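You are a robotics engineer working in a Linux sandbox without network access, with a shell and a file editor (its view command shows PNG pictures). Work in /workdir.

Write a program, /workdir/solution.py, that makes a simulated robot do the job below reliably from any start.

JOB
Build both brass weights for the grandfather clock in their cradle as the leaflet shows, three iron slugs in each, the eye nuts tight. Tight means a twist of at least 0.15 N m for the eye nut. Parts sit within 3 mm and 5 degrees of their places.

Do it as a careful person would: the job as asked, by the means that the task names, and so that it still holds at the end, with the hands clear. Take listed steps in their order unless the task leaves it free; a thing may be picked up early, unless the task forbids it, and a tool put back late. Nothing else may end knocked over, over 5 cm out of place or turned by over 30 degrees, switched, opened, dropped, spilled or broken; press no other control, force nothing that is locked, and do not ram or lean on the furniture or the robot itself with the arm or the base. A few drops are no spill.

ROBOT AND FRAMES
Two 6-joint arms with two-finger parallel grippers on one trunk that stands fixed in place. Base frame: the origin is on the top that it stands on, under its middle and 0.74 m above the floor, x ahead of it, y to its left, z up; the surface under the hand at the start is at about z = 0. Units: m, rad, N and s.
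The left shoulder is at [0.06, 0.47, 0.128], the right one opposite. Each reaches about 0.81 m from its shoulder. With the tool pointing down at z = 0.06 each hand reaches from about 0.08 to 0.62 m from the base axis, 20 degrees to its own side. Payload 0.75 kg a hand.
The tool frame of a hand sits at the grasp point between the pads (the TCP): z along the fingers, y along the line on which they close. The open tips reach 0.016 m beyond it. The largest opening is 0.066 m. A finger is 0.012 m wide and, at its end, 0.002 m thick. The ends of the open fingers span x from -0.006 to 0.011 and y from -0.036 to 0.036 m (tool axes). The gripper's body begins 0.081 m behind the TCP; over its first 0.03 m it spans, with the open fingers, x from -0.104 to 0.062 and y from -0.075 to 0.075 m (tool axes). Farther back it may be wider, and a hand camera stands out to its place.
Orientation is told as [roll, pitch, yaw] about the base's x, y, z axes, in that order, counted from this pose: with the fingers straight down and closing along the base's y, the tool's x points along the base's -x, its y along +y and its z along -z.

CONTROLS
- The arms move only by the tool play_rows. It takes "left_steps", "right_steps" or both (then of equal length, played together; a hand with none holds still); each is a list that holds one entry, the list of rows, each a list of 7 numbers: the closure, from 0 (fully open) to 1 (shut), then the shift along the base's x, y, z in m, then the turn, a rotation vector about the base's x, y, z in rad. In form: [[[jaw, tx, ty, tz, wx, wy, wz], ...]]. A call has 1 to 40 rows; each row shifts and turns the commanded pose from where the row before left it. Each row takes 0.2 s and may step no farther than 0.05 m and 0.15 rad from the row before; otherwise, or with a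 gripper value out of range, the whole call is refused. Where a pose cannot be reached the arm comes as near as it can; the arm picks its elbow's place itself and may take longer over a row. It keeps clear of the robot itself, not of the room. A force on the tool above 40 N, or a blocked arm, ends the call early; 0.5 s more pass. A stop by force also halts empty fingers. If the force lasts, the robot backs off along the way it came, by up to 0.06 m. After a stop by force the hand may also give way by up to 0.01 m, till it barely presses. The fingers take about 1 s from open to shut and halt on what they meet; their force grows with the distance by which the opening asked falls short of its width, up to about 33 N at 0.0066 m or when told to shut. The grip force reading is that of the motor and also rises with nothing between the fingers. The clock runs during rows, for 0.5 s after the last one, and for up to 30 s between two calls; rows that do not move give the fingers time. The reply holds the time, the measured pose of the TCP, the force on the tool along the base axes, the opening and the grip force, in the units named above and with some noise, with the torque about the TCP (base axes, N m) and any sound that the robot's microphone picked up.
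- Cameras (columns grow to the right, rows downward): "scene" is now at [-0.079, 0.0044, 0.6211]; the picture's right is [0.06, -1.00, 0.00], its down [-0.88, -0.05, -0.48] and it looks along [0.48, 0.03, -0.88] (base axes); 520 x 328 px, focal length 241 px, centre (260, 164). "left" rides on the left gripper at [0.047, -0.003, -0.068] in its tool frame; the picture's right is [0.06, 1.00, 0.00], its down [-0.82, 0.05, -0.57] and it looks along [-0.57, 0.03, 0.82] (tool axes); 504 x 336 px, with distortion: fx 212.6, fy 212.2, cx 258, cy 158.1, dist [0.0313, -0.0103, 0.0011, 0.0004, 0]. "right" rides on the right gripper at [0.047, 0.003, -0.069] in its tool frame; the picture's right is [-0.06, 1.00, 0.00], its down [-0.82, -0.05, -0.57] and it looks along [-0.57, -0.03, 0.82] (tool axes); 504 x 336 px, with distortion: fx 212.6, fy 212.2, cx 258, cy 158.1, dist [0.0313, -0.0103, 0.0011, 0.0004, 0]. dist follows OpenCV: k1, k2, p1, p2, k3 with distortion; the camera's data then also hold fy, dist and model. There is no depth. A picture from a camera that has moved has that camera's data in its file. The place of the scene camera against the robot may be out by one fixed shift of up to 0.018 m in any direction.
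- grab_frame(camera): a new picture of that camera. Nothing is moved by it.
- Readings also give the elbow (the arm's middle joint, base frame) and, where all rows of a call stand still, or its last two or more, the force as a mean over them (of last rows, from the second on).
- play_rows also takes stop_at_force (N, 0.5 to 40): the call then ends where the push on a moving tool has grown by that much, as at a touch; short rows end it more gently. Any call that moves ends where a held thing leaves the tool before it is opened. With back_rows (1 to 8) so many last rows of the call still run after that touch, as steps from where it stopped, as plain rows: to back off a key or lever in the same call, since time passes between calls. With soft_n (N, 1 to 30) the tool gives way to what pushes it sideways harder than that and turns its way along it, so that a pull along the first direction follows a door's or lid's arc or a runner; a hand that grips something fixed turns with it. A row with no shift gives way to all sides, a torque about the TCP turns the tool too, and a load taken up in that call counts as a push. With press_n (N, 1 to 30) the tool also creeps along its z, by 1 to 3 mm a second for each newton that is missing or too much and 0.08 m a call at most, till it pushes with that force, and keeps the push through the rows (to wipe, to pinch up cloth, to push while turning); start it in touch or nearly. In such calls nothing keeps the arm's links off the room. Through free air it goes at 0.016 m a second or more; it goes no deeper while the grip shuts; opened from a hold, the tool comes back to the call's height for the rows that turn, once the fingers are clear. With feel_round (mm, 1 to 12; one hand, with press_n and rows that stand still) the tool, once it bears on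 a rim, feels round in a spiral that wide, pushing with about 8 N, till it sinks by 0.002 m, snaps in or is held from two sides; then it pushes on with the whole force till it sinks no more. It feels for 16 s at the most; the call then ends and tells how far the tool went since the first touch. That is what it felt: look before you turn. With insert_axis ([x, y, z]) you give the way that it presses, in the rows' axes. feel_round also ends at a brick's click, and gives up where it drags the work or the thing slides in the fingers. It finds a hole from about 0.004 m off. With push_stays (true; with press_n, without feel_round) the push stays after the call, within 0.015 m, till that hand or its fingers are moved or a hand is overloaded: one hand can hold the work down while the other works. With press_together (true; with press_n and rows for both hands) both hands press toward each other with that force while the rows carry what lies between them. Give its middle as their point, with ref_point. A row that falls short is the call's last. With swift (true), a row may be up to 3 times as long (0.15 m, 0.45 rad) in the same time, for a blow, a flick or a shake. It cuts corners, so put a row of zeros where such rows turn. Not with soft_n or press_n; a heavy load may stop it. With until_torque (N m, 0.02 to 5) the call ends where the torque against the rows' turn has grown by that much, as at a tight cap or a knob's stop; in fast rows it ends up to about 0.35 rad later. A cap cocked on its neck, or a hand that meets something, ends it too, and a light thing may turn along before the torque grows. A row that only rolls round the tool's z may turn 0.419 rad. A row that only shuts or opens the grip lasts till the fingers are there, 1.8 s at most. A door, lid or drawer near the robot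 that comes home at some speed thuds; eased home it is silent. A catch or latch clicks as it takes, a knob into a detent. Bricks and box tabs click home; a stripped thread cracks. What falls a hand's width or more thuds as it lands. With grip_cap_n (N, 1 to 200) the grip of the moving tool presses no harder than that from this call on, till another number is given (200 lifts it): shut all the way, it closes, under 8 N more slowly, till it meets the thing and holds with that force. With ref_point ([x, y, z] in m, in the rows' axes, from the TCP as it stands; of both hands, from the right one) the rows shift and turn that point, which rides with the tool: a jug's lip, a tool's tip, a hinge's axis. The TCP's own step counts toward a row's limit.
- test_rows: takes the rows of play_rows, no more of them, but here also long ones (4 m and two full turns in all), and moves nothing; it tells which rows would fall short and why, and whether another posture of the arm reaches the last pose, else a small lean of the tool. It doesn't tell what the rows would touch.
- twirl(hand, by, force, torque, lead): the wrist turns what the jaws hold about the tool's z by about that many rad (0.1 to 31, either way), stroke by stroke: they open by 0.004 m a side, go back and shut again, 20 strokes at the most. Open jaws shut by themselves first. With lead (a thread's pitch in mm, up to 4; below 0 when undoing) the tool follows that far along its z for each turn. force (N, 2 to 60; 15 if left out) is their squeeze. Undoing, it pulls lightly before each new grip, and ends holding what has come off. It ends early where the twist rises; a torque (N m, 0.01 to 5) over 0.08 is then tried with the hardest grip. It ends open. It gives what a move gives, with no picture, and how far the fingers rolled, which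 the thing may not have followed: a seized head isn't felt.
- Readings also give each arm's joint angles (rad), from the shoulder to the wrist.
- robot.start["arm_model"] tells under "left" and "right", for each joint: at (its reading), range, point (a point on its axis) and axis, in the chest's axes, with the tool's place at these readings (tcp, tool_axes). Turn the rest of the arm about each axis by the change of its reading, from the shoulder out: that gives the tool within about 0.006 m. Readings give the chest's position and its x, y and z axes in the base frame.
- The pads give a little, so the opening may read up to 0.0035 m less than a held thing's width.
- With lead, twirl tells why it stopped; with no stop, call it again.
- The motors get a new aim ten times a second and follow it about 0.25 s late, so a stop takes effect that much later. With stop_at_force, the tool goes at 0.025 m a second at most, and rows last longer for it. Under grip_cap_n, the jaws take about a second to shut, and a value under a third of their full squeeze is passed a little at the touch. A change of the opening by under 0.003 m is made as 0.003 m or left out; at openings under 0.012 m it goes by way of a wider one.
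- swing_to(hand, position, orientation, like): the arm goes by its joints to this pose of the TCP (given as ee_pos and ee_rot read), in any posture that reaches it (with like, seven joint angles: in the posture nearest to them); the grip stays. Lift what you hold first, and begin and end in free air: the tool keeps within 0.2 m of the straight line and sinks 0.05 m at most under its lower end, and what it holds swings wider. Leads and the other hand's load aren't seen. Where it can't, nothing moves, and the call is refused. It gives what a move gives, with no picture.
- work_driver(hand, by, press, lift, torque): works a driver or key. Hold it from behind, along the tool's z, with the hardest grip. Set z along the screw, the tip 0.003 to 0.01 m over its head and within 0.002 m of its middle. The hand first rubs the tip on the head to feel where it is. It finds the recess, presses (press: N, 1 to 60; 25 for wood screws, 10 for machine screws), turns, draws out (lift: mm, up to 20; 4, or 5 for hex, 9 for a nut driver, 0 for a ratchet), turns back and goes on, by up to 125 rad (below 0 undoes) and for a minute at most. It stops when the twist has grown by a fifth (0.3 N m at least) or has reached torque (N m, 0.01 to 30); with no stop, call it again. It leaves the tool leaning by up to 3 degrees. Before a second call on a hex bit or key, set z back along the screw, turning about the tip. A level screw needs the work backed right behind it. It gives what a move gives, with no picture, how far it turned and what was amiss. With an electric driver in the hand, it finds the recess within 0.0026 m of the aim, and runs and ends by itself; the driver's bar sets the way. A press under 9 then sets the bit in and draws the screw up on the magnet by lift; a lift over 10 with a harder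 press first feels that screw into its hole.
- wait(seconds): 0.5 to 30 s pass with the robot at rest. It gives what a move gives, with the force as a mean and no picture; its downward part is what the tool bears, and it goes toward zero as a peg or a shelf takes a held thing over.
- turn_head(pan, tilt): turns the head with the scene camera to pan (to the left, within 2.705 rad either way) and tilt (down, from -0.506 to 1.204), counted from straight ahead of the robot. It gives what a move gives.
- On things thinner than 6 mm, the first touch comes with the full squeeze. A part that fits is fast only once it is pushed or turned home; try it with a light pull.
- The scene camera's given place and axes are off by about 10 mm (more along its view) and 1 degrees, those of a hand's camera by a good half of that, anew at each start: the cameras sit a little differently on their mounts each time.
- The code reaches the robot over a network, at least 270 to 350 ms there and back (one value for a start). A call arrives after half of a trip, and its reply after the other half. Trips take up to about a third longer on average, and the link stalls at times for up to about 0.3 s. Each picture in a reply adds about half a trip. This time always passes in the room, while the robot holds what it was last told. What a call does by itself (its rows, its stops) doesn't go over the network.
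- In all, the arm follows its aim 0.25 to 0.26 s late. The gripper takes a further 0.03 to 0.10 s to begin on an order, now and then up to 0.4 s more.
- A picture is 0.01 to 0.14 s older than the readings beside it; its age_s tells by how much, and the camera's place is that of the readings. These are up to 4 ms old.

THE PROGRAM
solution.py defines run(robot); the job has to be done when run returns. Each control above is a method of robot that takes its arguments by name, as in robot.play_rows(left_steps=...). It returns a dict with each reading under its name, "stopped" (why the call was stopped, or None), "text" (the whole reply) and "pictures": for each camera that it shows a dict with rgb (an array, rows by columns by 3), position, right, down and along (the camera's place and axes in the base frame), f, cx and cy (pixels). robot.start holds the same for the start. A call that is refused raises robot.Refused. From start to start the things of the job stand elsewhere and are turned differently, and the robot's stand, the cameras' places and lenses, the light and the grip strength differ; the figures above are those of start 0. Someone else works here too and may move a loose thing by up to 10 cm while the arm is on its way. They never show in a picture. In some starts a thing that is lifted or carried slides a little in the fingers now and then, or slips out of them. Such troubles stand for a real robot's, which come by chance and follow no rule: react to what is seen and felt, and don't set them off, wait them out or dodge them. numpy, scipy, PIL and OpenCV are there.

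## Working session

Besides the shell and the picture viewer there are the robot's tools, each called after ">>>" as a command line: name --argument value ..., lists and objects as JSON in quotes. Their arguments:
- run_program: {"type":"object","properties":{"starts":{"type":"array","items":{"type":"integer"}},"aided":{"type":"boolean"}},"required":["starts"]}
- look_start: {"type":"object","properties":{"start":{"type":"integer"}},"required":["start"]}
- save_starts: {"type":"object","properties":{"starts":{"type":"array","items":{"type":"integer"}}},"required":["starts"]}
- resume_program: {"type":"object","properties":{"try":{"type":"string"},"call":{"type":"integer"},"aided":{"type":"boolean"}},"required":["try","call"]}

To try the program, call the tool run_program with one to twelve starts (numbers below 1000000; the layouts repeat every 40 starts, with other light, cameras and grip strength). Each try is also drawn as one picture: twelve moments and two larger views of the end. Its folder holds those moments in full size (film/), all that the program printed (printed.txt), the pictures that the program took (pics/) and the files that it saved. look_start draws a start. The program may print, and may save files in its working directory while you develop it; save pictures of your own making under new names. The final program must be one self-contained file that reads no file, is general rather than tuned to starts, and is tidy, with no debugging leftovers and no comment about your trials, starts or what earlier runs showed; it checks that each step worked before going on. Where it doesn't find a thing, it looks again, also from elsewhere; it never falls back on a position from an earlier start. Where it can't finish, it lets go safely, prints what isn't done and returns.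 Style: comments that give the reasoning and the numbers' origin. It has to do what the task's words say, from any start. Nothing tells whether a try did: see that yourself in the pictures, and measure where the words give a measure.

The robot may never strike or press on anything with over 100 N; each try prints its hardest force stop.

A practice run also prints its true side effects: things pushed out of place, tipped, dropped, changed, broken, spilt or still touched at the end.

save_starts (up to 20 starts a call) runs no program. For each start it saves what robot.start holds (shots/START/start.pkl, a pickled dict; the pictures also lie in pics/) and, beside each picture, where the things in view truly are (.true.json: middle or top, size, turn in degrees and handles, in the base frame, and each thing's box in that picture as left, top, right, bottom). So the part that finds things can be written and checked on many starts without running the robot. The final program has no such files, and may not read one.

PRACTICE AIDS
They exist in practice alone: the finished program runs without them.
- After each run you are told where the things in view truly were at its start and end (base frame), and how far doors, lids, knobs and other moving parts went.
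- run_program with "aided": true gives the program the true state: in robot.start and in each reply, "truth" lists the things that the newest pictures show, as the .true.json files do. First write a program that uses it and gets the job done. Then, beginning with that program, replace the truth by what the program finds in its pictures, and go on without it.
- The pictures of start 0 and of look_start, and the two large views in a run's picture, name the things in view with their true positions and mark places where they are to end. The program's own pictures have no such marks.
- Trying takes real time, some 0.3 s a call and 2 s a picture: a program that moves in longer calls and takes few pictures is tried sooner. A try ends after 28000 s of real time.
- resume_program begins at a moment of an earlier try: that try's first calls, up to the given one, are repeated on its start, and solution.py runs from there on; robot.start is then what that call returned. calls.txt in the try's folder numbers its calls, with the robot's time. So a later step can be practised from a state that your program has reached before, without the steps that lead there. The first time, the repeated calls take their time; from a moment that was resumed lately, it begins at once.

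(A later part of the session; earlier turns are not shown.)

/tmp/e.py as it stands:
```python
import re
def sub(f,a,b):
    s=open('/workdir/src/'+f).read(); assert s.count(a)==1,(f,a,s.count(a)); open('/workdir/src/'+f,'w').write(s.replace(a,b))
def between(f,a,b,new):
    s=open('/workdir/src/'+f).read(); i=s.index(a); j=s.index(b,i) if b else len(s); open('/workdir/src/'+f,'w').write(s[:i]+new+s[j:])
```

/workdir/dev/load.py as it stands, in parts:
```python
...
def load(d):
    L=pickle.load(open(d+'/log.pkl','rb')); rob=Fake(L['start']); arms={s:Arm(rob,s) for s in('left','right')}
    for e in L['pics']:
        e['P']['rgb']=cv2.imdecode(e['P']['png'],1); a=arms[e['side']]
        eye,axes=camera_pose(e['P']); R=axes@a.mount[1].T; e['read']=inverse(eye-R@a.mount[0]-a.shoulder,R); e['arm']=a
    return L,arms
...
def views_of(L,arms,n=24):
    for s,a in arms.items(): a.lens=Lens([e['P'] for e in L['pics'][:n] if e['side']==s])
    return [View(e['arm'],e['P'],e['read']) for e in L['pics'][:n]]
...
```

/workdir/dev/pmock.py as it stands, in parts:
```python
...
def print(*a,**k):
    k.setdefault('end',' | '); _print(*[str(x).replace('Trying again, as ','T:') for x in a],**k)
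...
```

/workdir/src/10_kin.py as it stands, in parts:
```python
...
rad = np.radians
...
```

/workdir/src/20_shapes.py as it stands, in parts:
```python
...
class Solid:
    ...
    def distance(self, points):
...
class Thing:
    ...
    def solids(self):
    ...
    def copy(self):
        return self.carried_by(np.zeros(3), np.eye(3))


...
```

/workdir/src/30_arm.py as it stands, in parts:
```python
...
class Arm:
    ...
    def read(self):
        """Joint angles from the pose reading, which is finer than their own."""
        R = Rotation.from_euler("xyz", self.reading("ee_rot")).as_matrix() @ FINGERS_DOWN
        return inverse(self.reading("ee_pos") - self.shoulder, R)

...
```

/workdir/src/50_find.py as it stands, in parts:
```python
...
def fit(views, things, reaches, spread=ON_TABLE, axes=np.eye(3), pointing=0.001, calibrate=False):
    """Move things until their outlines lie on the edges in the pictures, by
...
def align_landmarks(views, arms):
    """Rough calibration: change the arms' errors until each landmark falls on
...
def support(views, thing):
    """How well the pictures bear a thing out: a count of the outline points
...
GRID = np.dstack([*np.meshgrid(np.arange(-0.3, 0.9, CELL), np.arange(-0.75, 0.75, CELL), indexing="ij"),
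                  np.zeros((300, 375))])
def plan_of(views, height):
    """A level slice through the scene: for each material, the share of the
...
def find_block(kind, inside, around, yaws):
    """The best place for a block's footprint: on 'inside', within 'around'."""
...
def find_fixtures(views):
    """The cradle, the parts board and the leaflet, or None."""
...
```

```bash
cd /workdir && cat src/20_shapes.py; cat dev/load.py
```

```text
# -------------------------------------------------------------------- shapes
# Sizes were measured in close pictures. A thing is made of convex pieces, each
# with its material and its corners; the origin is in the middle of its foot.
def lathe(*rims, corners=40):
    """Corners of a turned piece, from its rims (radius, height)."""
    ring = heading((np.arange(corners) + 0.5) * 2 * np.pi / corners)
    return np.vstack([r * ring + z * UP for r, z in rims])


def block(width, length, low, high, y=0.0):
    return np.array([(i * width / 2, y + j * length / 2, z)
                     for i in (-1, 1) for j in (-1, 1) for z in (low, high)])


SOCKET_OFFSET = 0.06  # each socket from the cradle's middle, along its length
CRADLE_TOP = 0.024
RING_MIDDLE, RING_RADIUS, WIRE_RADIUS = 0.0275, 0.012, 0.0024
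EYE = lathe(*[(RING_RADIUS + WIRE_RADIUS * np.cos(a), WIRE_RADIUS * np.sin(a))
              for a in rad([-75, -38, 0, 38, 75])], corners=28) @ turn(1, np.pi / 2) + RING_MIDDLE * UP
PIECES = {
    "spindle": [("brass", block(0.014, 0.014, 0, 0.014)),
                ("brass", lathe((0.028, 0.0145), (0.028, 0.019), (0.0262, 0.0225))),
                ("steel", lathe((0.0025, 0.023), (0.0025, 0.175), corners=16))],
    "slug": [("iron", lathe((0.023, 0), (0.024, 0.001), (0.024, 0.041), (0.023, 0.042)))],
    "shell": [("brass", lathe((0.0274, 0), (0.0274, 0.138)))],
    "top": [("brass", lathe((0.024, 0), (0.028, 0.0075), (0.028, 0.013), (0.012, 0.015)))],
    "nut": [("brass", lathe((0.0102, 0), (0.0078, 0.015))), ("brass", EYE)],
    "cradle": [("wood", block(0.083, 0.229, 0, CRADLE_TOP))]
    + [("hole", block(0.015, 0.015, CRADLE_TOP, CRADLE_TOP, y)) for y in (-SOCKET_OFFSET, SOCKET_OFFSET)],
    "board": [("wood", block(0.072, 0.170, 0, 0.018))],
    "leaflet": [("paper", block(0.193, 0.42, 0, 0.265))],
}
WEIGHT = {"spindle": 1.2, "slug": 5.7, "shell": 1.2, "top": 1.5, "nut": 0.4}  # N
WIDTH = {"spindle": 0.005, "slug": 0.048, "shell": 0.055, "top": 0.056, "nut": 0.02}  # where it is gripped
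# The leaflet's steps: what goes on, and how high its foot ends above the table.
STEPS = [("spindle", 0.010), ("slug", 0.033), ("slug", 0.075), ("slug", 0.117),
         ("shell", 0.029), ("top", 0.161), ("nut", 0.176)]
LAST_STEP = {kind: step for step, (kind, _) in enumerate(STEPS)}
ROD_TIP = 0.185
FULL_OPENING = 0.066
FINGERTIP = 0.016  # beyond the TCP


def stack_pieces(steps):
    """What shows of a weight after so many steps. The boss is in its socket,
    the shell hides the slugs, and the eye may face any way."""
    eye = lathe((0.0145, 0.015), (0.0145, 0.048))
    pieces = [(material, (eye if corners is EYE else corners) + height * UP)
              for kind, height in STEPS[:steps] for material, corners in PIECES[kind]
              if kind != "slug" or steps < 5][1:]
    _, rod = pieces.pop(1)
    covered = max(corners[:, 2].max() for _, corners in pieces)
    return pieces + [("steel", np.maximum(rod, [-1, -1, covered]))] * int(covered < ROD_TIP)


PIECES |= {f"stack {steps}": stack_pieces(steps) for steps in range(1, len(STEPS) + 1)}


class Solid:
    """A box, or a cylinder along its own z, given by its half sizes."""

    def __init__(self, centre, half, R=np.eye(3), cylinder=False):
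        self.centre, self.half = np.array(centre, float), np.array(half, float)
        self.R, self.cylinder = R, cylinder

    def distance(self, points):
        local = np.abs((points - self.centre) @ self.R)
        if self.cylinder:
            local[..., 0] = np.hypot(local[..., 0], local[..., 1])
            local[..., 1] = 0
        over = local - self.half
        x, y, z = over[..., 0], over[..., 1], over[..., 2]
        outside = np.maximum(x, 0)**2 + np.maximum(y, 0)**2 + np.maximum(z, 0)**2
        return np.sqrt(outside) + np.minimum(np.maximum(np.maximum(x, y), z), 0)


def post(x, y, radius, height, R=np.eye(3)):
    return Solid(np.array([x, y, 0]) + R[:, 2] * height / 2, (radius, radius, height / 2), R, True)


TABLE = Solid((0, 0, -0.1), (2, 2, 0.1))
# The camera mast leans back from the origin to the head at (-0.08, 0, 0.62).
MAST = [post(0, 0, 0.055, 0.03), post(0, 0, 0.035, 0.72, turn(1, -0.128))]
# The robot stops short of its own arm bases, so those are drawn generously on their plates.
ARM_BASES = [post(0.06, y, r, h) for y in (-0.47, 0.47) for r, h in ((0.085, 0.17), (0.106, 0.014))]


class Thing:
    """Something on the table, with the place and the axes of its foot."""

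    def __init__(self, kind, p, R=np.eye(3)):
        self.kind, self.p, self.R = kind, np.array(p, float), R
        self.yaw_known = False  # of a spindle's square boss, which its disc hides

    @property
    def upright(self):
        return self.R[2, 2] > 0.97

    @property
    def height(self):
        return max(corners[:, 2].max() for _, corners in PIECES[self.kind])

    @property
    def middle(self):
        return self.along(self.height / 2)

    def along(self, height):
        return self.p + self.R[:, 2] * height

    def pieces(self):
        return [(material, self.p + corners @ self.R.T) for material, corners in PIECES[self.kind]]

    def solids(self):
        solids = []
        for material, corners in PIECES[self.kind]:
            low, high = corners.min(0), corners.max(0)
            if material != "hole":
                solids.append(Solid(self.p + self.R @ (low + high) / 2, (high - low) / 2, self.R,
                                    cylinder=len(corners) > 8 and corners is not EYE))
        return solids

    def spheres(self):
        """Spheres (x, y, z, radius) that cover a part."""
        rows = []
        for solid in self.solids():
            n = int(solid.half[2] / 0.0125) + 1
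            for z in solid.half[2] * ((2 * np.arange(n) + 1) / n - 1):
                rows.append([*(solid.centre + self.R[:, 2] * z),
                             np.hypot(solid.half[1], solid.half[2] / n)])
        return np.array(rows)

    def carried_by(self, p, R):
        """A copy, taken from the frame with origin p and axes R into the world."""
        thing = Thing(self.kind, p + R @ self.p, R @ self.R)
        thing.yaw_known = self.yaw_known
        return thing

    def seen_from(self, p, R):
        return self.carried_by(-p @ R, R.T)

    def copy(self):
        return self.carried_by(np.zeros(3), np.eye(3))


def solids_of(things):
    return [solid for thing in things for solid in thing.solids()]


def top_of(things):
    return max([corners[:, 2].max() for thing in things for _, corners in thing.pieces()], default=0.0)


def hand_spheres(opening):
    """Spheres in the tool frame: the wedge-shaped fingers first, then the rail,
    the camera, the finger motor and the wrist."""
    rows = []
    for z in (0.013, 0.006, -0.003, -0.014, -0.028, -0.045, -0.065):
        r = min(0.003 + 0.18 * (0.016 - z), 0.0135)
        rows += [(0.001 + i * r, j * (opening / 2 + r), z, 1.15 * r)
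                 for i in (-1, 1) for j in (-1, 1)]
    rows += [(0, y, -0.092, 0.026) for y in (-0.054, -0.02, 0.02, 0.054)]
    rows += [(0.052, 0, -0.076, 0.013), (0.04, 0, -0.10, 0.02)]
    rows += [(x, y, -0.119, 0.024) for x in (-0.068, -0.091) for y in (-0.012, 0.012)]
    rows += [(0, 0, z, 0.037) for z in (-0.125, -0.16, -0.195)]
    return np.array(rows)


FINGER_SPHERES = 28
HAND_SPHERES = len(hand_spheres(0))


def gaps(centres, radii, solids):
    """Distance of each sphere from the nearest solid, exact up to 0.06 m."""
    best = np.full(centres.shape[:-1], 1.0)
    x, y, z = np.moveaxis(centres, -1, 0).copy()
    for solid in solids:
        box = np.abs(solid.R) @ solid.half + 0.06 + radii.max()
        near = ((np.abs(x - solid.centre[0]) < box[0]) & (np.abs(y - solid.centre[1]) < box[1])
                & (z - solid.centre[2] < box[2]))
        if near.any():
            best[near] = np.minimum(best[near], solid.distance(centres[near]))
    return best - radii
import sys,glob,pickle,time
for f in sorted(glob.glob('/workdir/src/*.py')): exec(compile(open(f).read(),f,'exec'))
np.set_printoptions(precision=4,suppress=True,linewidth=220)
class Fake:
    def __init__(s,start): s.start=start
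    def swing_to(s,**kw): return s.start
def load(d):
    L=pickle.load(open(d+'/log.pkl','rb')); rob=Fake(L['start']); arms={s:Arm(rob,s) for s in('left','right')}
    for e in L['pics']:
        e['P']['rgb']=cv2.imdecode(e['P']['png'],1); a=arms[e['side']]
        eye,axes=camera_pose(e['P']); R=axes@a.mount[1].T; e['read']=inverse(eye-R@a.mount[0]-a.shoulder,R); e['arm']=a
    return L,arms
def truths(pics):
    T=[]
    for e in pics:
        for t in e['truth'] or []:
            if not any(o['name']==t['name'] and norm(np.array(o['centre'])-t['centre'])<0.005 for o in T): T.append(t)
    return T
KIND={'weight spindle':'spindle','iron slug':'slug','brass shell':'shell','brass top':'top','eye nut':'nut'}
def tile(ims,cols,name,scale=1):
    h=max(m.shape[0] for m in ims); w=max(m.shape[1] for m in ims); W=np.zeros(((len(ims)+cols-1)//cols*h,cols*w,3),np.uint8)
    for i,m in enumerate(ims): W[i//cols*h:i//cols*h+m.shape[0],i%cols*w:i%cols*w+m.shape[1]]=m if m.ndim==3 else m[...,None]
    cv2.imwrite('/workdir/pics/'+name+'.png',cv2.resize(W[...,::-1],None,fx=scale,fy=scale,interpolation=cv2.INTER_AREA if scale<1 else cv2.INTER_CUBIC))
def views_of(L,arms,n=24):
    for s,a in arms.items(): a.lens=Lens([e['P'] for e in L['pics'][:n] if e['side']==s])
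    return [View(e['arm'],e['P'],e['read']) for e in L['pics'][:n]]
def true_thing(t):
    k=KIND.get(t['name']) or {'parts board':'board','leaflet':'leaflet'}[t['name']]; c=np.array(t['centre']); y=rad(t['yaw'])
    if k in('board','leaflet'): return Thing(k,c*[1,1,0],turn(2,y+np.pi/2))
    R=turn(2,y)@turn(0,rad(t['tilt']))
    if k=='nut': R=R@turn(2,np.pi/2)
    th=Thing(k,c,R); th.p=c-R[:,2]*th.height/2
    if t['tilt']==0 and abs(th.p[2])<0.002: th.p[2]=0
    return th
def draw(v,things,s=1,reach=0):
    m=cv2.resize(v.rgb,None,fx=s,fy=s,interpolation=cv2.INTER_CUBIC)
    for t in things:
        for mat,X,n in v.outline(t):
            uv=v.project(X)
            if reach: d,w=v.edges(mat,X,n,reach)
            for i,u in enumerate(uv):
                cv2.circle(m,tuple(np.int32(((u+.5)*s-.5)*16)),8,(255,0,255),-1,cv2.LINE_AA,4)
                if reach and w[i]>0.3: cv2.circle(m,tuple(np.int32(((u+n[i]*d[i]+.5)*s-.5)*16)),8,(0,255,255),-1,cv2.LINE_AA,4)
    return m[::-1,::-1].copy()
def classes(v):
    M=v.maps; m=np.zeros(v.rgb.shape)
    for k,c in (('table',(0,.45,0)),('brass',(1,1,0)),('wood',(.8,.2,0)),('iron',(.3,.4,1))): m+=M[k][...,None]*np.array(c)
    m[M['free']==0]=70
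    return np.clip(m,0,255).astype(np.uint8)[::-1,::-1].copy()
def true_calibration(L,arms,V,rough=True):
    if rough: align_landmarks(V,list(arms.values()))
    T=[true_thing(t) for t in truths(L['pics'][:len(V)])]; T=[t for t in T if t.kind in('slug','shell','top') or t.kind=='spindle' and t.upright]
    P=[t.p.copy() for t in T]
    fit(V,T,(9,7,5,4),spread=np.array([.01,.01,0,0,0,0]),calibrate=True)
    for r in ((6,4),(3,),(2,2)):
        for t,p in zip(T,P): t.p=p.copy()
        fit(V,T,r,spread=np.array([.0002,.0002,0,0,0,0]),calibrate=True)
    return T
def unpack(x):
    if not x: return None
    t=Thing(*x[:3]); t.yaw_known=x[3]; return t
def open_run(d,like=None):
    d=d if d.startswith('runs') else 'runs/'+d
    L=pickle.load(open(d+'/log.pkl','rb')); C=L['checks'][min(L['checks'])]; arms={}
    for side,c in zip(('left','right'),C['arms']):
        a=Arm.__new__(Arm); a.side=side; a.shoulder=np.array([.06,.47 if side=='left' else -.47,.128]); a.errors=c['errors']; a.mount=c['mount']; a.reply=c['reply']; a.held=None; a.jaw=0
        a.lens=Lens.__new__(Lens); a.lens.table=c['table']; a.lens.free=np.unpackbits(c['free'])[:336*504].reshape(336,504)>0; arms[side]=a
    arms['left'].other,arms['right'].other=arms['right'],arms['left']
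    def view(n,screens=None):
        e=L['pics'][n]; P=dict(e['P']); P['rgb']=cv2.imdecode(P['png'],1); a=arms[e['side']]
        eye,axes=camera_pose(P); R=axes@a.mount[1].T; v=View(a,P,inverse(eye-R@a.mount[0]-a.shoulder,R)); v.number=n; v.truth=e['truth']
        if screens is not None: v.screens=screens
        return v
    L['view']=view; L['views']=lambda pv:[view(*x) for x in pv]; L['arms']=arms
    return L
def true_of(views,t):
    c=[x for v in views for x in v.truth or [] if KIND.get(x['name'])==t.kind]
    return min(c[::-1],key=lambda x:norm(np.array(x['centre'])-t.middle)) if c else None
def crop(v,things,point,half,s,reach=0,img=None):
    m=draw(v,things,s,reach) if img is None else cv2.resize(img,None,fx=s,fy=s,interpolation=cv2.INTER_NEAREST)
    u=np.nan_to_num(v.project(point[None])[0]); c=((np.array([503,335])-u)*s).astype(int); h=np.array(np.broadcast_to(half,2))*s
    m=np.pad(m,((h[1]*2,)*2,(h[0]*2,)*2,(0,0))); c=np.clip(c,-h,np.array([504,336])*s+h)+2*h
    return m[c[1]-h[1]:c[1]+h[1],c[0]-h[0]:c[0]+h[0]]
def job_at(d,call):
    src=open('/workdir/dev/hooks.py').read(); exec(src[src.index('def restore'):src.index("@hook(Job, 'survey')")],globals())
    L=pickle.load(open('/workdir/runs/'+d+'/log.pkl','rb')); return restore(None,L['checks'][call])
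def room_report(job,arm,q):
    c,r=arm.spheres(q,arm.in_tool()); s=job.scene
    for name,sol in [(t.kind,t.solids()) for t in s.things()]+[('mast',MAST),('bases',ARM_BASES),('table',[TABLE])]:
        g=gaps(c,r,sol)
        if g.min()<0.03: print('   ',name,round(g.min(),4),'sphere',g.argmin())
    print('    other',arm_gap(c,r,arm.other,arm.other.q).min().round(3),'own',own_gap(c,r).round(3),'range',range_left(q).round(2),q.round(2))
```

```bash
cd /workdir && cat dev/ev_survey.py; cat src/40_view.py | sed -n 1,175p; ls runs/*/log.pkl | wc -l; ls runs/*/log.pkl | tr '\n' ' '
```

```text
exec(open('dev/load.py').read())
def work_errors(arms,E0,E1,G):
    rng=np.random.default_rng(0); out={}
    for s,a in arms.items():
        m=1 if s=='left' else -1; d=[]
        while len(d)<60:
            p=np.array([rng.uniform(.15,.45),m*rng.uniform(-.15,.45),rng.choice([0.03,0.2])]); a.errors=E0[s]; q=a.joints(p,attitude(bearing(p-a.shoulder)+rng.uniform(-1,1),rad(rng.uniform(0,55))))
            if range_left(q)<0: continue
            a.errors=E1[s]; d.append(G(a.pose(q-E0[s][:6]+E1[s][:6])[0])-p)
        out[s]=np.array(d)*1000
    return out
def gauge(A,B):
    A,B=np.array(A)[:,:2],np.array(B)[:,:2]; a,b=A.mean(0),B.mean(0); H=(A-a).T@(B-b); R=turn(2,np.arctan2(H[0,1]-H[1,0],H[0,0]+H[1,1]))
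    return lambda p:R@(p-np.r_[a,0])+np.r_[b,0]
if __name__=='__main__':
  for d in sys.argv[1:]:
    L,arms=load(d); V=views_of(L,arms,len(SURVEY)*2 if 'SURVEY' in globals() and '026' not in d else 24); t0=time.process_time()
    sc=align_landmarks(V,list(arms.values())); F=find_fixtures(V); t1=time.process_time(); P=find_parts(V,F); t2=time.process_time(); n0=len(P)
    calibrate(V,F,P); t3=time.process_time(); F=find_fixtures(V); P=find_parts(V,F); calibrate(V,F,P)
    E1={s:a.errors.copy() for s,a in arms.items()}; sup=[round(float(support(V,p)[1]),2) for p in P]
    T=[true_thing(t) for t in truths(L['pics'][:len(V)])]
    pairs=[(min(T,key=lambda t:norm(t.middle-p.middle)),p) for p in P+F[1:]]
    G=gauge(*zip(*[(p.middle,t.middle) for t,p in pairs if t.kind==p.kind and t.kind in('slug','shell','top')]))
    true_calibration(L,arms,V,False); E0={s:a.errors.copy() for s,a in arms.items()}; W=work_errors(arms,E0,E1,G)
    print(d,'lm %.2f t %.1f %.1f %.1f'%(sc,t1-t0,t2-t1,t3-t2),'n',n0,len(P),'of',sum(t.kind in WEIGHT for t in T),'minsup',min(sup),'gauge',(G(F[0].p)-F[0].p).round(4),{s[0]:(w.mean(0).round(1).tolist(),w.std(0).round(1).tolist()) for s,w in W.items()})
    for (t,p),su in zip(pairs,sup+[0,0]):
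        e=(G(p.middle)-t.middle)*1000; ang=np.degrees(np.arccos(np.clip(t.R[:,2]@p.R[:,2] if t.kind in WEIGHT else abs(t.R[:,0]@p.R[:,0]),-1,1)))
        if t.kind!=p.kind or norm(e)>1.5 or ang>4: print('     ',p.kind,t.kind,p.p.round(3),e.round(1),ang.round(1),su)
    for t in T:
        if not any(t is a for a,_ in pairs): print('      MISSED',t.kind,t.p)


# ------------------------------------------------------------------ pictures
def ramp(x, zero, one):
    return np.clip((x - zero) / (one - zero), 0, 1)


def aloft(points):
    return ramp(points[:, 2], 0.05, 0.07)


def sample(image, uv):
    """The image at pixel places of any shape; zero outside of it."""
    flat = np.nan_to_num(uv, nan=-9).astype(np.float32).reshape(-1, uv.shape[-2], 2)
    values = cv2.remap(image, flat, None, cv2.INTER_LINEAR)
    return values.reshape(uv.shape[:-1] + image.shape[2:])


def colours(rgb):
    """Log ratios of green to red and to blue, which shadows leave unchanged,
    and the green itself."""
    red, green, blue = cv2.split(cv2.GaussianBlur(rgb.astype(np.float32), (0, 0), 0.8) + 4)
    return np.log(green / red), np.log(green / blue), green


class Lens:
    """What stays the same in one hand camera's pictures, learnt from a few of
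    them: the green table's colour, and the pixels that the open fingers hide."""

    def __init__(self, pictures):
        planes = [colours(picture["rgb"]) for picture in pictures]
        greens = [(a > 0.08) & (a + b > 0.3) & (b < 0.6) & (g > 35) for a, b, g in planes]
        self.table = [np.median(np.concatenate([plane[i][m][::7] for plane, m in zip(planes, greens)]))
                      for i in range(3)]
        shown = sum(cv2.blur(np.hypot(a - self.table[0], b - self.table[1]), (5, 5)) < 0.06
                    for a, b, _ in planes)
        fingers = ndimage.binary_opening(np.pad(shown < 1, 5, "edge"), iterations=2)
        self.free = ~ndimage.binary_dilation(fingers, iterations=5)[5:-5, 5:-5]


class View:
    """One picture of a hand camera: where it was taken, and how much each pixel
    looks like each material."""

    def __init__(self, arm, picture, read):
        self.arm, self.read = arm, read
        self.screens = np.zeros((0, 4))  # spheres that may hide what is behind them
        self.focal = np.array([picture["f"], picture.get("fy", picture["f"])])
        self.centre = np.array([picture["cx"], picture["cy"]])
        self.distortion = np.array(picture.get("dist", np.zeros(5)), float)
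        self.rgb, self.eye, self.axes = picture["rgb"], *arm.camera(read)
        a, b, green = colours(self.rgb)
        a, b = a - arm.lens.table[0], b - arm.lens.table[1]
        # Against the table at (0, 0), grey lies at (-0.2, -0.2), wood at
        # (-0.5, 0.1) and brass, even where it mirrors the table, above b = 0.5.
        table = ramp(a, -0.14, -0.06) * ramp(b, -0.16, -0.08) * ramp(b, 0.3, 0.18)
        seen = (table > 0.9) & arm.lens.free
        self.level = np.median(green[seen]) if seen.mean() > 0.03 else arm.lens.table[2]
        light = green / self.level
        brass = ramp(b + 0.4 * a, 0.1, 0.3)
        # A slug's flank takes on the table's green, but at half the light of
        # the shadow beside it.
        dark = ramp(light, 0.54, 0.4)
        grey = ramp(a + b, -0.12, -0.26) * ramp(light, 1.35, 1.05)
        looks = {"table": table * (1 - dark), "brass": brass, "hole": dark, "free": 1.0,
                 "wood": ramp(a, -0.34, -0.42) * (1 - brass) * ramp(light, 0.25, 0.4),
                 "iron": np.maximum(grey, dark * ramp(b, 0.25, 0.12)) * ramp(a, -0.38, -0.28)}
        self.maps = {name: (255 * value * arm.lens.free).astype(np.uint8) for name, value in looks.items()}

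    def looks(self, material, uv):
        return sample(self.maps[material], uv) / np.float32(255)

    def project(self, points):
        local = (points - self.eye) @ self.axes
        x, y = (local[..., i] / np.maximum(local[..., 2], 1e-6) for i in (0, 1))
        r2 = x * x + y * y
        r2 = np.where(r2 < 2.8, r2, np.nan)  # beyond the picture's corners
        k1, k2, p1, p2, k3 = self.distortion
        radial = 1 + r2 * (k1 + r2 * (k2 + r2 * k3))
        return self.centre + self.focal * np.stack(
            [x * radial + 2 * p1 * x * y + p2 * (r2 + 2 * x * x),
             y * radial + 2 * p2 * x * y + p1 * (r2 + 2 * y * y)], -1)

    def rays(self, uv):
        """Directions in the camera's own axes."""
        flat = cv2.undistortPoints(((uv - self.centre) / self.focal).reshape(-1, 1, 2),
                                   np.eye(3), self.distortion)[:, 0]
        return unit(np.c_[flat, np.ones(len(flat))])

    def shows(self, point, reach=0.75):
        return norm(point - self.eye) < reach and self.looks("free", self.project(point[None]))[0] > 0.5

    def unscreened(self, points):
        sight, centres = points - self.eye, self.screens[:, :3] - self.eye
        share = np.clip(sight @ centres.T / (sight**2).sum(1, keepdims=True), 0, 1)
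        return (norm(share[..., None] * sight[:, None] - centres, axis=-1) > self.screens[:, 3]).all(1)

    def sensitivity(self):
        """How the camera shifts and turns with each of the arm's errors (6 x 17)."""
        eye, axes = self.arm.camera(self.read)
        poses = [self.arm.camera(self.read, self.arm.errors + 1e-5 * row)
                 for row in np.eye(len(ERROR_SPREAD))]
        return np.array([np.r_[e - eye, to_rotvec(R @ axes.T)] for e, R in poses]).T / 1e-5

    def outline(self, thing):
        """For each material of a thing: points on its outline in this view,
        three pixels apart, and the outward normals there in the picture."""
        hulls = []
        for material, corners in thing.pieces():
            local = (corners - self.eye) @ self.axes
            if local[:, 2].min() > 0.01:
                flat = self.focal * local[:, :2] / local[:, 2:]
                loop = cv2.convexHull(flat.astype(np.float32), returnPoints=False)[:, 0]
                loop = np.r_[loop, loop[0]]
                side = np.diff(flat[loop], axis=0)
                hulls.append((material, corners[loop], flat[loop[:-1]], side,
                              unit(side[:, ::-1] * [1, -1])))
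        outlines = []
        for hull in hulls:
            material, corners, flat, side, normals = hull
            length = np.r_[0, np.cumsum(norm(side, axis=1))]
            place = np.interp(np.arange(0.5, length[-1], max(3, length[-1] / 150)),
                              length, np.arange(len(length)))
            i, share = place.astype(int), (place % 1)[:, None]
            keep = np.ones(len(i), bool)
            for other in hulls:
                if other is not hull and other[0] == material:
                    offsets = (flat[i] + share * side[i])[:, None] - other[2]
                    keep &= (offsets * other[4]).sum(-1).max(1) > 1.5
            points = corners[i] + share * (corners[i + 1] - corners[i])
            keep &= (self.looks("free", self.project(points)) > 0.99) & self.unscreened(points)
            if keep.any():
                outlines.append((material, points[keep], normals[i][keep]))
        return outlines

    def pixels(self, length, points):
        """How long something at these points appears in the picture."""
        return length * self.focal[0] / ((points - self.eye) @ self.axes[:, 2])

    def steps(self, uv, normals):
        """The change of colour over two pixels, along lines of pixel places half
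        a pixel apart. The result lacks four places at each end."""
        along = (normals[:, ::-1] * [1, -1])[:, None]
        profile = sum(sample(self.rgb, uv + k * along).astype(np.float32) for k in (-1, 0, 1)) / 3
        return norm(profile[:, 6:-2] - profile[:, 2:-6], axis=2) / self.level

    def edges(self, material, points, normals, reach):
        """Search along each normal for the step from this material to another.
        Gives how far out it lies in pixels, and its strength from 0 to 1."""
        out = np.arange(-reach - 2, reach + 2.1, 0.5)
        uv = self.project(points)[:, None] + normals[:, None] * out[:, None]
        step = self.steps(uv, normals)
        if material == "steel":  # the rod only mirrors the room, but its two edges come as a pair
            across = self.pixels(WIDTH["spindle"], points)[:, None] * normals
            step, fitting = np.sqrt(step * self.steps(uv - across[:, None], normals)), 1.0
        else:  # high things stand against a room of all colours, so any step may be their edge
            alike = self.looks(material, uv)
            fitting = np.maximum(ramp(np.maximum(alike[:, :-8], alike[:, 2:-6]) - alike[:, 8:], 0.1, 0.5),
                                 0.4 * aloft(points)[:, None])
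        free = self.looks("free", uv)
        fitting = fitting * free[:, :-8] * free[:, 8:]
        rows = np.arange(len(uv))
        nearness = 1 - 0.3 * (out[4:-4] / reach)**2
        best = np.clip((np.sqrt(step) * fitting * nearness).argmax(1), 1, step.shape[1] - 2)
        for _ in range(2):
            best = np.clip(best + np.argmax([step[rows, best + k] for k in (-1, 0, 1)], 0) - 1,
                           1, step.shape[1] - 2)
        before, peak, after = (step[rows, best + k] for k in (-1, 0, 1))
        shift = np.clip((after - before) / (2 * (2 * peak - before - after) + 1e-6), -1, 1)
        strength = ramp(peak, 0.06, 0.2) * fitting[rows, best] * (peak >= np.maximum(before, after))
        return out[4:-4][best] + 0.5 * shift, strength
47
runs/005_start0/log.pkl runs/006_start0/log.pkl runs/006_start13/log.pkl runs/006_start29/log.pkl runs/007_start0/log.pkl runs/009_start0/log.pkl runs/010_start0/log.pkl runs/011_start0/log.pkl runs/012_start0/log.pkl runs/013_start0/log.pkl runs/014_start0/log.pkl runs/015_start0/log.pkl runs/016_start0/log.pkl runs/017_start0/log.pkl runs/018_start0/log.pkl runs/019_start0/log.pkl runs/020_start0/log.pkl runs/021_start0/log.pkl runs/022_start0/log.pkl runs/023_start0/log.pkl runs/024_start0/log.pkl runs/025_start0/log.pkl runs/026_start41/log.pkl runs/026_start42/log.pkl runs/026_start43/log.pkl runs/026_start49/log.pkl runs/026_start58/log.pkl runs/026_start68/log.pkl runs/027_start81/log.pkl runs/027_start83/log.pkl runs/027_start87/log.pkl runs/027_start90/log.pkl runs/028_start81/log.pkl runs/029_start81/log.pkl runs/029_start83/log.pkl runs/029_start87/log.pkl runs/029_start90/log.pkl runs/030_start81/log.pkl runs/031_start87/log.pkl runs/032_start47/log.pkl runs/032_start48/log.pkl runs/032_start51/log.pkl runs/032_start53/log.pkl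 runs/032_start57/log.pkl runs/032_start73/log.pkl runs/032_start76/log.pkl runs/032_start82/log.pkl 
```

```bash
cd /workdir && cat > dev/ev_fix.py <<'EOF'
exec(open('dev/load.py').read())
for d in sys.argv[1:]:
    L,arms=load(d); V=views_of(L,arms,24); sc=align_landmarks(V,list(arms.values()))
    plan=plan_of(V,0.02); wood=plan['wood']; out=[]
    for first,second in (('cradle','board'),('board','cradle')):
        w=wood.copy(); row=[]
        for kind in (first,second):
            yaws=np.arange(-30,31,5) if kind=='cradle' else np.arange(-90,90,6)
            s,t=find_block(kind,w,plan['table']-plan['wood'],rad(yaws)); fit(V,[t],(7,5,3,2)); w=w-2*(t.solids()[0].distance(GRID)<0.01)
            row.append('%s %.2f %s sup %d %.2f'%(kind,s,t.p[:2].round(3),*support(V,t)))
        out.append(' | '.join(row))
    # cross: cradle on the board's place
    print(d,'lm %.2f'%sc); [print('    ',o) for o in out]
EOF
OMP_NUM_THREADS=1 python dev/ev_fix.py runs/032_start{48,47,51,53,57,73,76,82} runs/029_start{81,83,87,90}
```

```text
runs/032_start48 lm 0.97
     cradle 1.59 [0.478 0.246] sup -452 -0.52 | board 1.16 [0.379 0.012] sup 12 0.04
     board 1.71 [0.486 0.261] sup 409 0.99 | cradle 1.57 [ 0.376 -0.018] sup 808 0.96
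runs/032_start47 lm 0.97
     cradle 1.72 [ 0.38  -0.125] sup 871 0.99 | board 1.72 [0.491 0.153] sup 430 0.98
     board 1.72 [0.491 0.153] sup 430 0.98 | cradle 1.72 [ 0.38  -0.125] sup 871 0.99
runs/032_start51 lm 0.98
     cradle 1.71 [ 0.33  -0.022] sup 881 0.98 | board 1.78 [0.439 0.259] sup 444 0.98
     board 1.78 [0.439 0.259] sup 444 0.98 | cradle 1.71 [ 0.33  -0.022] sup 880 0.98
runs/032_start53 lm 0.97
     cradle 1.71 [ 0.277 -0.124] sup 770 0.98 | board 1.58 [0.393 0.155] sup 266 0.82
     board 1.58 [0.393 0.155] sup 268 0.82 | cradle 1.71 [ 0.277 -0.124] sup 771 0.98
runs/032_start57 lm 0.97
     cradle 1.75 [ 0.232 -0.116] sup 882 0.99 | board 1.74 [0.34  0.163] sup 479 0.98
     board 1.74 [0.34  0.163] sup 474 0.98 | cradle 1.75 [ 0.232 -0.116] sup 883 0.99
runs/032_start73 lm 0.96
     cradle 1.65 [ 0.377 -0.022] sup 897 0.98 | board 1.75 [0.486 0.257] sup 414 0.98
     board 1.75 [0.486 0.257] sup 413 0.98 | cradle 1.65 [ 0.377 -0.022] sup 897 0.98
runs/032_start76 lm 0.98
     cradle 1.69 [ 0.376 -0.118] sup 839 0.99 | board 1.71 [0.483 0.163] sup 406 0.98
     board 1.71 [0.483 0.163] sup 405 0.97 | cradle 1.69 [ 0.376 -0.118] sup 838 0.99
runs/032_start82 lm 0.96
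     cradle 1.73 [0.325 0.027] sup 903 0.98 | board 1.76 [0.435 0.307] sup 411 0.96
     board 1.76 [0.435 0.307] sup 412 0.96 | cradle 1.73 [0.325 0.027] sup 902 0.98
runs/029_start81 lm 0.97
     cradle 1.68 [ 0.328 -0.071] sup 853 0.99 | board 1.76 [0.439 0.209] sup 420 0.99
     board 1.76 [0.439 0.209] sup 419 0.99 | cradle 1.68 [ 0.328 -0.071] sup 853 0.99
runs/029_start83 lm 0.91
     cradle 1.76 [0.183 0.029] sup 906 0.99 | board 1.81 [0.294 0.309] sup 549 0.98
     board 1.81 [0.294 0.309] sup 549 0.98 | cradle 1.76 [0.183 0.029] sup 906 0.99
runs/029_start87 lm 0.98
     cradle 1.74 [ 0.381 -0.124] sup 942 0.99 | board 1.70 [0.493 0.155] sup 465 0.99
     board 1.70 [0.493 0.155] sup 466 0.99 | cradle 1.74 [ 0.381 -0.124] sup 945 0.99
runs/029_start90 lm 1.00
     cradle 1.67 [ 0.333 -0.069] sup 873 0.97 | board 1.76 [0.442 0.213] sup 431 0.99
     board 1.76 [0.442 0.213] sup 424 0.99 | cradle 1.67 [ 0.333 -0.069] sup 872 0.97
```

```bash
cd /workdir && cp -r src bak/src_d && python - <<'EOF'
exec(open('/tmp/e.py').read())
between('50_find.py','def find_fixtures(views):','    # The leaflet stands behind','''def find_fixtures(views):
    """The cradle, the parts board and the leaflet, or None. The two wooden
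    blocks look much alike, so each is tried as the one that is found first."""
    plan, options = plan_of(views, 0.02), []
    for kinds in (("cradle", "board"), ("board", "cradle")):
        wood, blocks = plan["wood"], {}
        for kind in kinds:
            yaws = np.arange(-30, 31, 5) if kind == "cradle" else np.arange(-90, 90, 6)
            blocks[kind] = find_block(kind, wood, plan["table"] - plan["wood"], rad(yaws))[1]
            fit(views, [blocks[kind]], (7, 5, 3, 2))
            wood = wood - 2 * (blocks[kind].solids()[0].distance(GRID) < 0.01)
        options.append([blocks["cradle"], blocks["board"]])
    fixtures = max(options, key=lambda blocks: sum(support(views, thing)[0] for thing in blocks))
    if support(views, fixtures[0])[1] < 0.6 or support(views, fixtures[1])[1] < 0.3:
        return None
''')
EOF
OMP_NUM_THREADS=1 python dev/ev_survey.py runs/032_start48 runs/032_start76; cat src/30_arm.py
```

```text
runs/032_start48 lm 0.97 t 2.2 12.0 0.7 n 14 14 of 14 minsup 0.82 gauge [ 0.0015 -0.0009  0.    ] {'l': ([-0.1, -0.0, 0.9], [0.1, 0.2, 0.4]), 'r': ([-0.0, -0.1, 0.6], [0.1, 0.2, 0.3])}
      nut nut [ 0.501 -0.128  0.011] [-1.6  0.1  0.6] 1.5 0.83
      nut nut [ 0.185 -0.009  0.011] [-0.5  4.3  0.6] 8.4 0.82
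      slug slug [0.598 0.393 0.   ] [ 1.5  0.8 -0. ] 0.0 0.97
runs/032_start76 lm 0.98 t 2.1 12.0 0.8 n 14 14 of 14 minsup 0.85 gauge [ 0.0024 -0.003   0.    ] {'l': ([-0.1, 0.3, 0.4], [0.1, 0.1, 0.2]), 'r': ([-0.1, -0.1, 1.0], [0.1, 0.2, 0.3])}
      nut nut [ 0.525 -0.321  0.011] [ 0.7 -1.6  0.6] 1.1 0.93
      nut nut [ 0.435 -0.211  0.011] [-3.8  1.   0.6] 10.3 0.85
      leaflet leaflet [ 0.664 -0.07   0.   ] [ 4.8 -1.3  0. ] 1.0 0


# ---------------------------------------------------------------------- arms
# What is wrong with an arm's readings, anew at each start: the offsets of the
# six joints, the shift and tilt of its base, and the shift and turn of its
# camera's mount. These are the spreads that the task's description allows.
ERROR_SPREAD = np.r_[rad([1.5, 0.6, 0.6, 3, 3, 3]), [0.006] * 3, [0.005] * 2,
                     [0.005] * 3, [0.008] * 3]
# Measured from how far each joint trails its command: its stiffness (N m/rad),
# its friction (rad, and as a share of its sag), and the part of the arm's weight
# that the motors leave uncarried, as forces at the wrist and at the TCP (N).
STIFFNESS = np.array([43, 172, 270, 65, 70, 10.0])
FRICTION = np.array([4, 2, 4, 1.5, 1.5, 3]) * 1e-3
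LOADED_FRICTION = np.array([0, 0.47, 0.2, 0.1, 0.1, 0])
UNCARRIED = 4.2, 2.0
PARK = np.array([0, -0.7, 1.9, 0, 1.8, 0])  # folded up high on the arm's own side


def camera_pose(picture):
    u, _, v = np.linalg.svd(np.array([picture[k] for k in ("right", "down", "along")]).T)
    return np.array(picture["position"], float), u @ v


class Arm:
    """One arm. Poses and joint angles are the true ones unless named 'read'."""

    def __init__(self, robot, side):
        self.robot, self.side, self.reply = robot, side, robot.start
        self.shoulder = np.array([0.06, 0.47 if side == "left" else -0.47, 0.128])
        self.errors = np.zeros(len(ERROR_SPREAD))
        self.jaw, self.held = 0.0, None
        self.other = self.lens = None  # the other arm, and what its camera has learnt
        self.way_out = None  # the height to rise to before it may swing
        self.trail = [PARK]  # corners of its last swings, which show a way back
        _, _, p, R = links(self.read)
        eye, axes = camera_pose(robot.start["pictures"][side])
        self.mount = (eye - p - self.shoulder) @ R, R.T @ axes
        self.anchor()

    def reading(self, name):
        return np.array(self.reply[f"{self.side}_{name}"], float)

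    @property
    def read(self):
        """Joint angles from the pose reading, which is finer than their own."""
        R = Rotation.from_euler("xyz", self.reading("ee_rot")).as_matrix() @ FINGERS_DOWN
        return inverse(self.reading("ee_pos") - self.shoulder, R)

    @property
    def q(self):
        return self.read + self.errors[:6]

    def base(self, errors=None):
        errors = self.errors if errors is None else errors
        return self.shoulder + errors[6:9], turn(0, errors[9]) @ turn(1, errors[10])

    def pose(self, q=None):
        origin, axes = self.base()
        _, _, p, R = links(self.q if q is None else q)
        return origin + p @ axes.T, axes @ R

    def joints(self, p, R):
        origin, axes = self.base()
        return inverse((p - origin) @ axes, axes.T @ R)

    def camera(self, read, errors=None):
        """The camera's true place and axes at these joint readings."""
        errors = self.errors if errors is None else errors
        origin, axes = self.base(errors)
        _, _, p, R = links(read + errors[:6])
        return (origin + (p + R @ (self.mount[0] + errors[11:14])) @ axes.T,
                axes @ R @ from_rotvec(errors[14:17]) @ self.mount[1])

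    def spheres(self, q, in_tool):
        """Centres (..., n, 3) and radii: the spheres given in the tool frame,
        then seven for the forearm and three for the upper arm."""
        origin, axes = self.base()
        elbow, wrist, p, R = links(q)
        along = np.linspace(0.15, 1, 7)[:, None]
        centres = np.concatenate([p[..., None, :] + in_tool[:, :3] @ np.swapaxes(R, -1, -2),
                                  wrist[..., None, :] + along * (elbow - wrist)[..., None, :],
                                  elbow[..., None, :] * (1 - along[:3])], -2)
        return origin + centres @ axes.T, np.r_[in_tool[:, 3], [0.042] * 7, [0.05] * 3]

    def in_tool(self):
        """Spheres for the hand as it is now and for what it holds."""
        if self.held:
            return np.vstack([hand_spheres(float(self.reading("opening"))), self.held.spheres()])
        return hand_spheres((1 - self.jaw) * FULL_OPENING)

    def anchor(self):
        """Rows are steps from the commanded pose, which no reading tells.
        Commanding the present pose makes it known without moving the arm."""
        self.command = self.read
        self.reply = self.robot.swing_to(
            hand=self.side, position=self.reading("ee_pos").tolist(),
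            orientation=self.reading("ee_rot").tolist(),
            like=self.reading("joint angles").tolist())
        self.goal, self.trim, self.sliding = self.q, np.zeros(6), np.zeros(6)

    def play(self, rows, **options):
        """Gives the reason if the rows were cut short, else None."""
        for i in range(0, len(rows), 40):
            steps = [[[self.jaw, *map(float, row)] for row in rows[i:i + 40]]]
            self.reply = self.robot.play_rows(**{f"{self.side}_steps": steps}, **options)
            self.other.reply = self.reply
            if reason := self.reply["stopped"]:
                self.anchor()
                return reason
        return None

    def follow(self, path):
        """Pass through these joint angles, one a row. Each command leads its
        joint by the sag and by the friction in the way that the joint slides."""
        if not np.isfinite(path).all():
            raise Trouble(f"a pose is out of the {self.side} arm's reach")
        load = WEIGHT[self.held.kind] if self.held else 0.0
        rows, before = [], self.q
        for q in path:
            change, before = q - before, q
            self.sliding += (np.sign(change) - self.sliding) * np.minimum(np.abs(change) / 0.012, 1)
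            _, wrist, p, _ = links(q + 1e-6 * np.eye(7, 6))
            energy = UNCARRIED[0] * wrist[:, 2] + (UNCARRIED[1] + load) * p[:, 2]
            sag = (energy[:6] - energy[6]) / 1e-6 / STIFFNESS
            friction = (FRICTION + LOADED_FRICTION * np.abs(sag)) * self.sliding
            command = q - self.errors[:6] + sag + friction + self.trim
            _, _, p, R = links(np.array([self.command, command]))
            step = np.r_[p[1] - p[0], to_rotvec(R[1] @ R[0].T)]
            n = int(max(norm(step[:3]) / 0.049, norm(step[3:]) / 0.149)) + 1
            rows += [step / n] * n
            self.command = command
        self.goal = path[-1]
        reason = self.play(rows + [np.zeros(6)])
        if reason and "left the tool" in reason and not self.held:
            # The robot also says so when the hand leaves a part that it has put down.
            self.follow(path[norm(path - self.q, axis=1).argmin():])
        elif reason:
            raise Trouble(f"the {self.side} arm was stopped: {reason}")

    def swing(self, corners):
        """Go through free air on straight lines in joint space, easing in and
        out of every corner, and more slowly with a part in the hand."""
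        path, start = [], self.q
        for end in corners:
            line = start + np.linspace(0, 1, 41)[:, None] * (end - start)
            p, R = self.pose(line)
            cost = np.maximum(norm(np.diff(p, axis=0), axis=1) / 0.045,
                              rotation_angle(R[1:], R[:-1]) / 0.14)
            cost = np.r_[0, np.cumsum(np.maximum(cost, np.abs(end - start).max() / 40 / 0.14))]
            pace = np.r_[0.3, 0.7, np.ones(int(cost[-1] * (1.4 if self.held else 1))), 0.5, 0.2]
            share = np.interp(np.cumsum(pace) / pace.sum() * cost[-1], cost, np.linspace(0, 1, 41))
            path += list(start + share[:, None] * (end - start))
            start = end
        self.trail = self.trail[-12:] + list(corners)
        fading, self.trim = np.outer(np.linspace(1, 0, len(path)), self.trim), np.zeros(6)
        self.follow(path + fading)

    def glide(self, p, R=None, step=0.02, gain=1.0):
        """Move straight from where the tool has got to, which also takes out
        what it trailed by. A gain under 1 damps the sideways correction, since
        the joints stick and slip."""
        R = self.pose(self.goal)[1] if R is None else R
        p0, R0 = self.pose()
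        shift, twist = (p - p0) * [gain, gain, 1], gain * to_rotvec(R @ R0.T)
        n = int(max(norm(shift) / step, norm(twist) / 0.1)) + 1
        share = np.arange(1, n + 1)[:, None] / n
        self.trim = self.trim + self.goal - self.q
        self.follow(self.joints(p0 + share * shift, from_rotvec(share * twist) @ R0))

    def settle(self, p, R, within=0.0008):
        """Glide to a pose and take out the sideways error that remains."""
        self.glide(p, R)
        for _ in range(4):
            if norm((self.pose()[0] - p)[:2]) > within:
                self.glide(np.r_[p[:2], min(p[2], self.pose()[0][2])], R, gain=0.7)

    def trailing(self):
        """How far the tool stays above its command. It grows as the tool presses."""
        return self.pose()[0][2] - self.pose(self.goal + self.trim)[0][2]

    def give(self):
        """How far the tool yields to a push from below (m/N): some 0.4 mm close
        to the shoulder, four times that far out."""
        z = links(self.q + 1e-6 * np.eye(7, 6))[2][:, 2]
        return (((z[:6] - z[6]) / 1e-6) ** 2 / STIFFNESS).sum() + 0.0001

    def lower(self, p, R, tight=(), near=0.002):
        """Go straight down to a pose in short steps, shortest at the end and
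        about the given heights above it. The trailing tells the push: this stops
        at a light touch when it is near, and at a firm one before. Friction makes
        the tool trail too, so the count begins anew while it still gets on.
        Gives the height that is left."""
        light, firm, most = np.clip(self.give() * np.array([3, 7, 15]), [0.0015, 0.003, 0.005], [0.005, 0.012, 0.025])
        marks, reached = np.array([0, *tight]), self.pose()[0][2] - p[2]
        first = free = self.trailing()
        for _ in range(80):
            left = self.pose()[0][2] - p[2]
            if left < reached - 0.0015:
                reached, free = left, min(self.trailing(), free + light)
            pressing = self.trailing() - free
            if left < 0.0005 or pressing > (light if left < near else firm) or self.trailing() - first > most:
                break
            ahead = (left - marks)[left - marks > -0.006].min()
            step = min(np.clip(ahead - 0.005, min(light, 0.0025), min(most, 0.02)), left + 0.0005)
            self.glide(p + (left - step) * UP, R, step=0.007, gain=0.6)
        if pressing > 0.8 * light:  # ease off, lest the hand jump when it lets go
            here, axes = self.pose()
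            self.trim = self.trim + self.joints(here + (pressing - 0.4 * light) * UP, axes) - self.q
            self.follow(self.goal[None])
        return left

    def leave(self):
        """Rise straight out of a tight place. A load far out may take more than one pull."""
        height, self.way_out = self.way_out or 0.0, None
        p, R = self.pose()
        for _ in range(3):
            if self.pose()[0][2] < height - 0.005:
                self.glide(np.r_[p[:2], height], R)

    def roll(self, angle, **options):
        """Turn the last joint alone; such rows may be 0.419 rad long. Gives the
        reason if it was cut short."""
        n = int(abs(angle) / 0.41) + 1
        row = np.r_[0, 0, 0, links(self.command)[3][:, 2] * angle / n]
        self.command = self.command + angle * np.eye(6)[5]
        self.goal = self.goal + angle * np.eye(6)[5]
        return self.play([row] * n + [np.zeros(6)] * 2, **options)

    def twist(self):
        """The torque that the wrist has to overcome to roll on, friction included."""
        return abs(self.reading("wrist_torque") @ self.pose()[1][:, 2])

    def set_opening(self, opening, **options):
        """Gives the opening that the fingers have come to."""
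        self.jaw = float(1 - opening / FULL_OPENING)
        if self.play([np.zeros(6)], **options):
            self.play([np.zeros(6)], **options)
        return float(self.reading("opening"))

    def photograph(self):
        """A picture, and the joint readings that belong to it."""
        picture = self.robot.grab_frame(camera=self.side)["pictures"][self.side]
        eye, axes = camera_pose(picture)
        R = axes @ self.mount[1].T
        return picture, inverse(eye - R @ self.mount[0] - self.shoulder, R)
```

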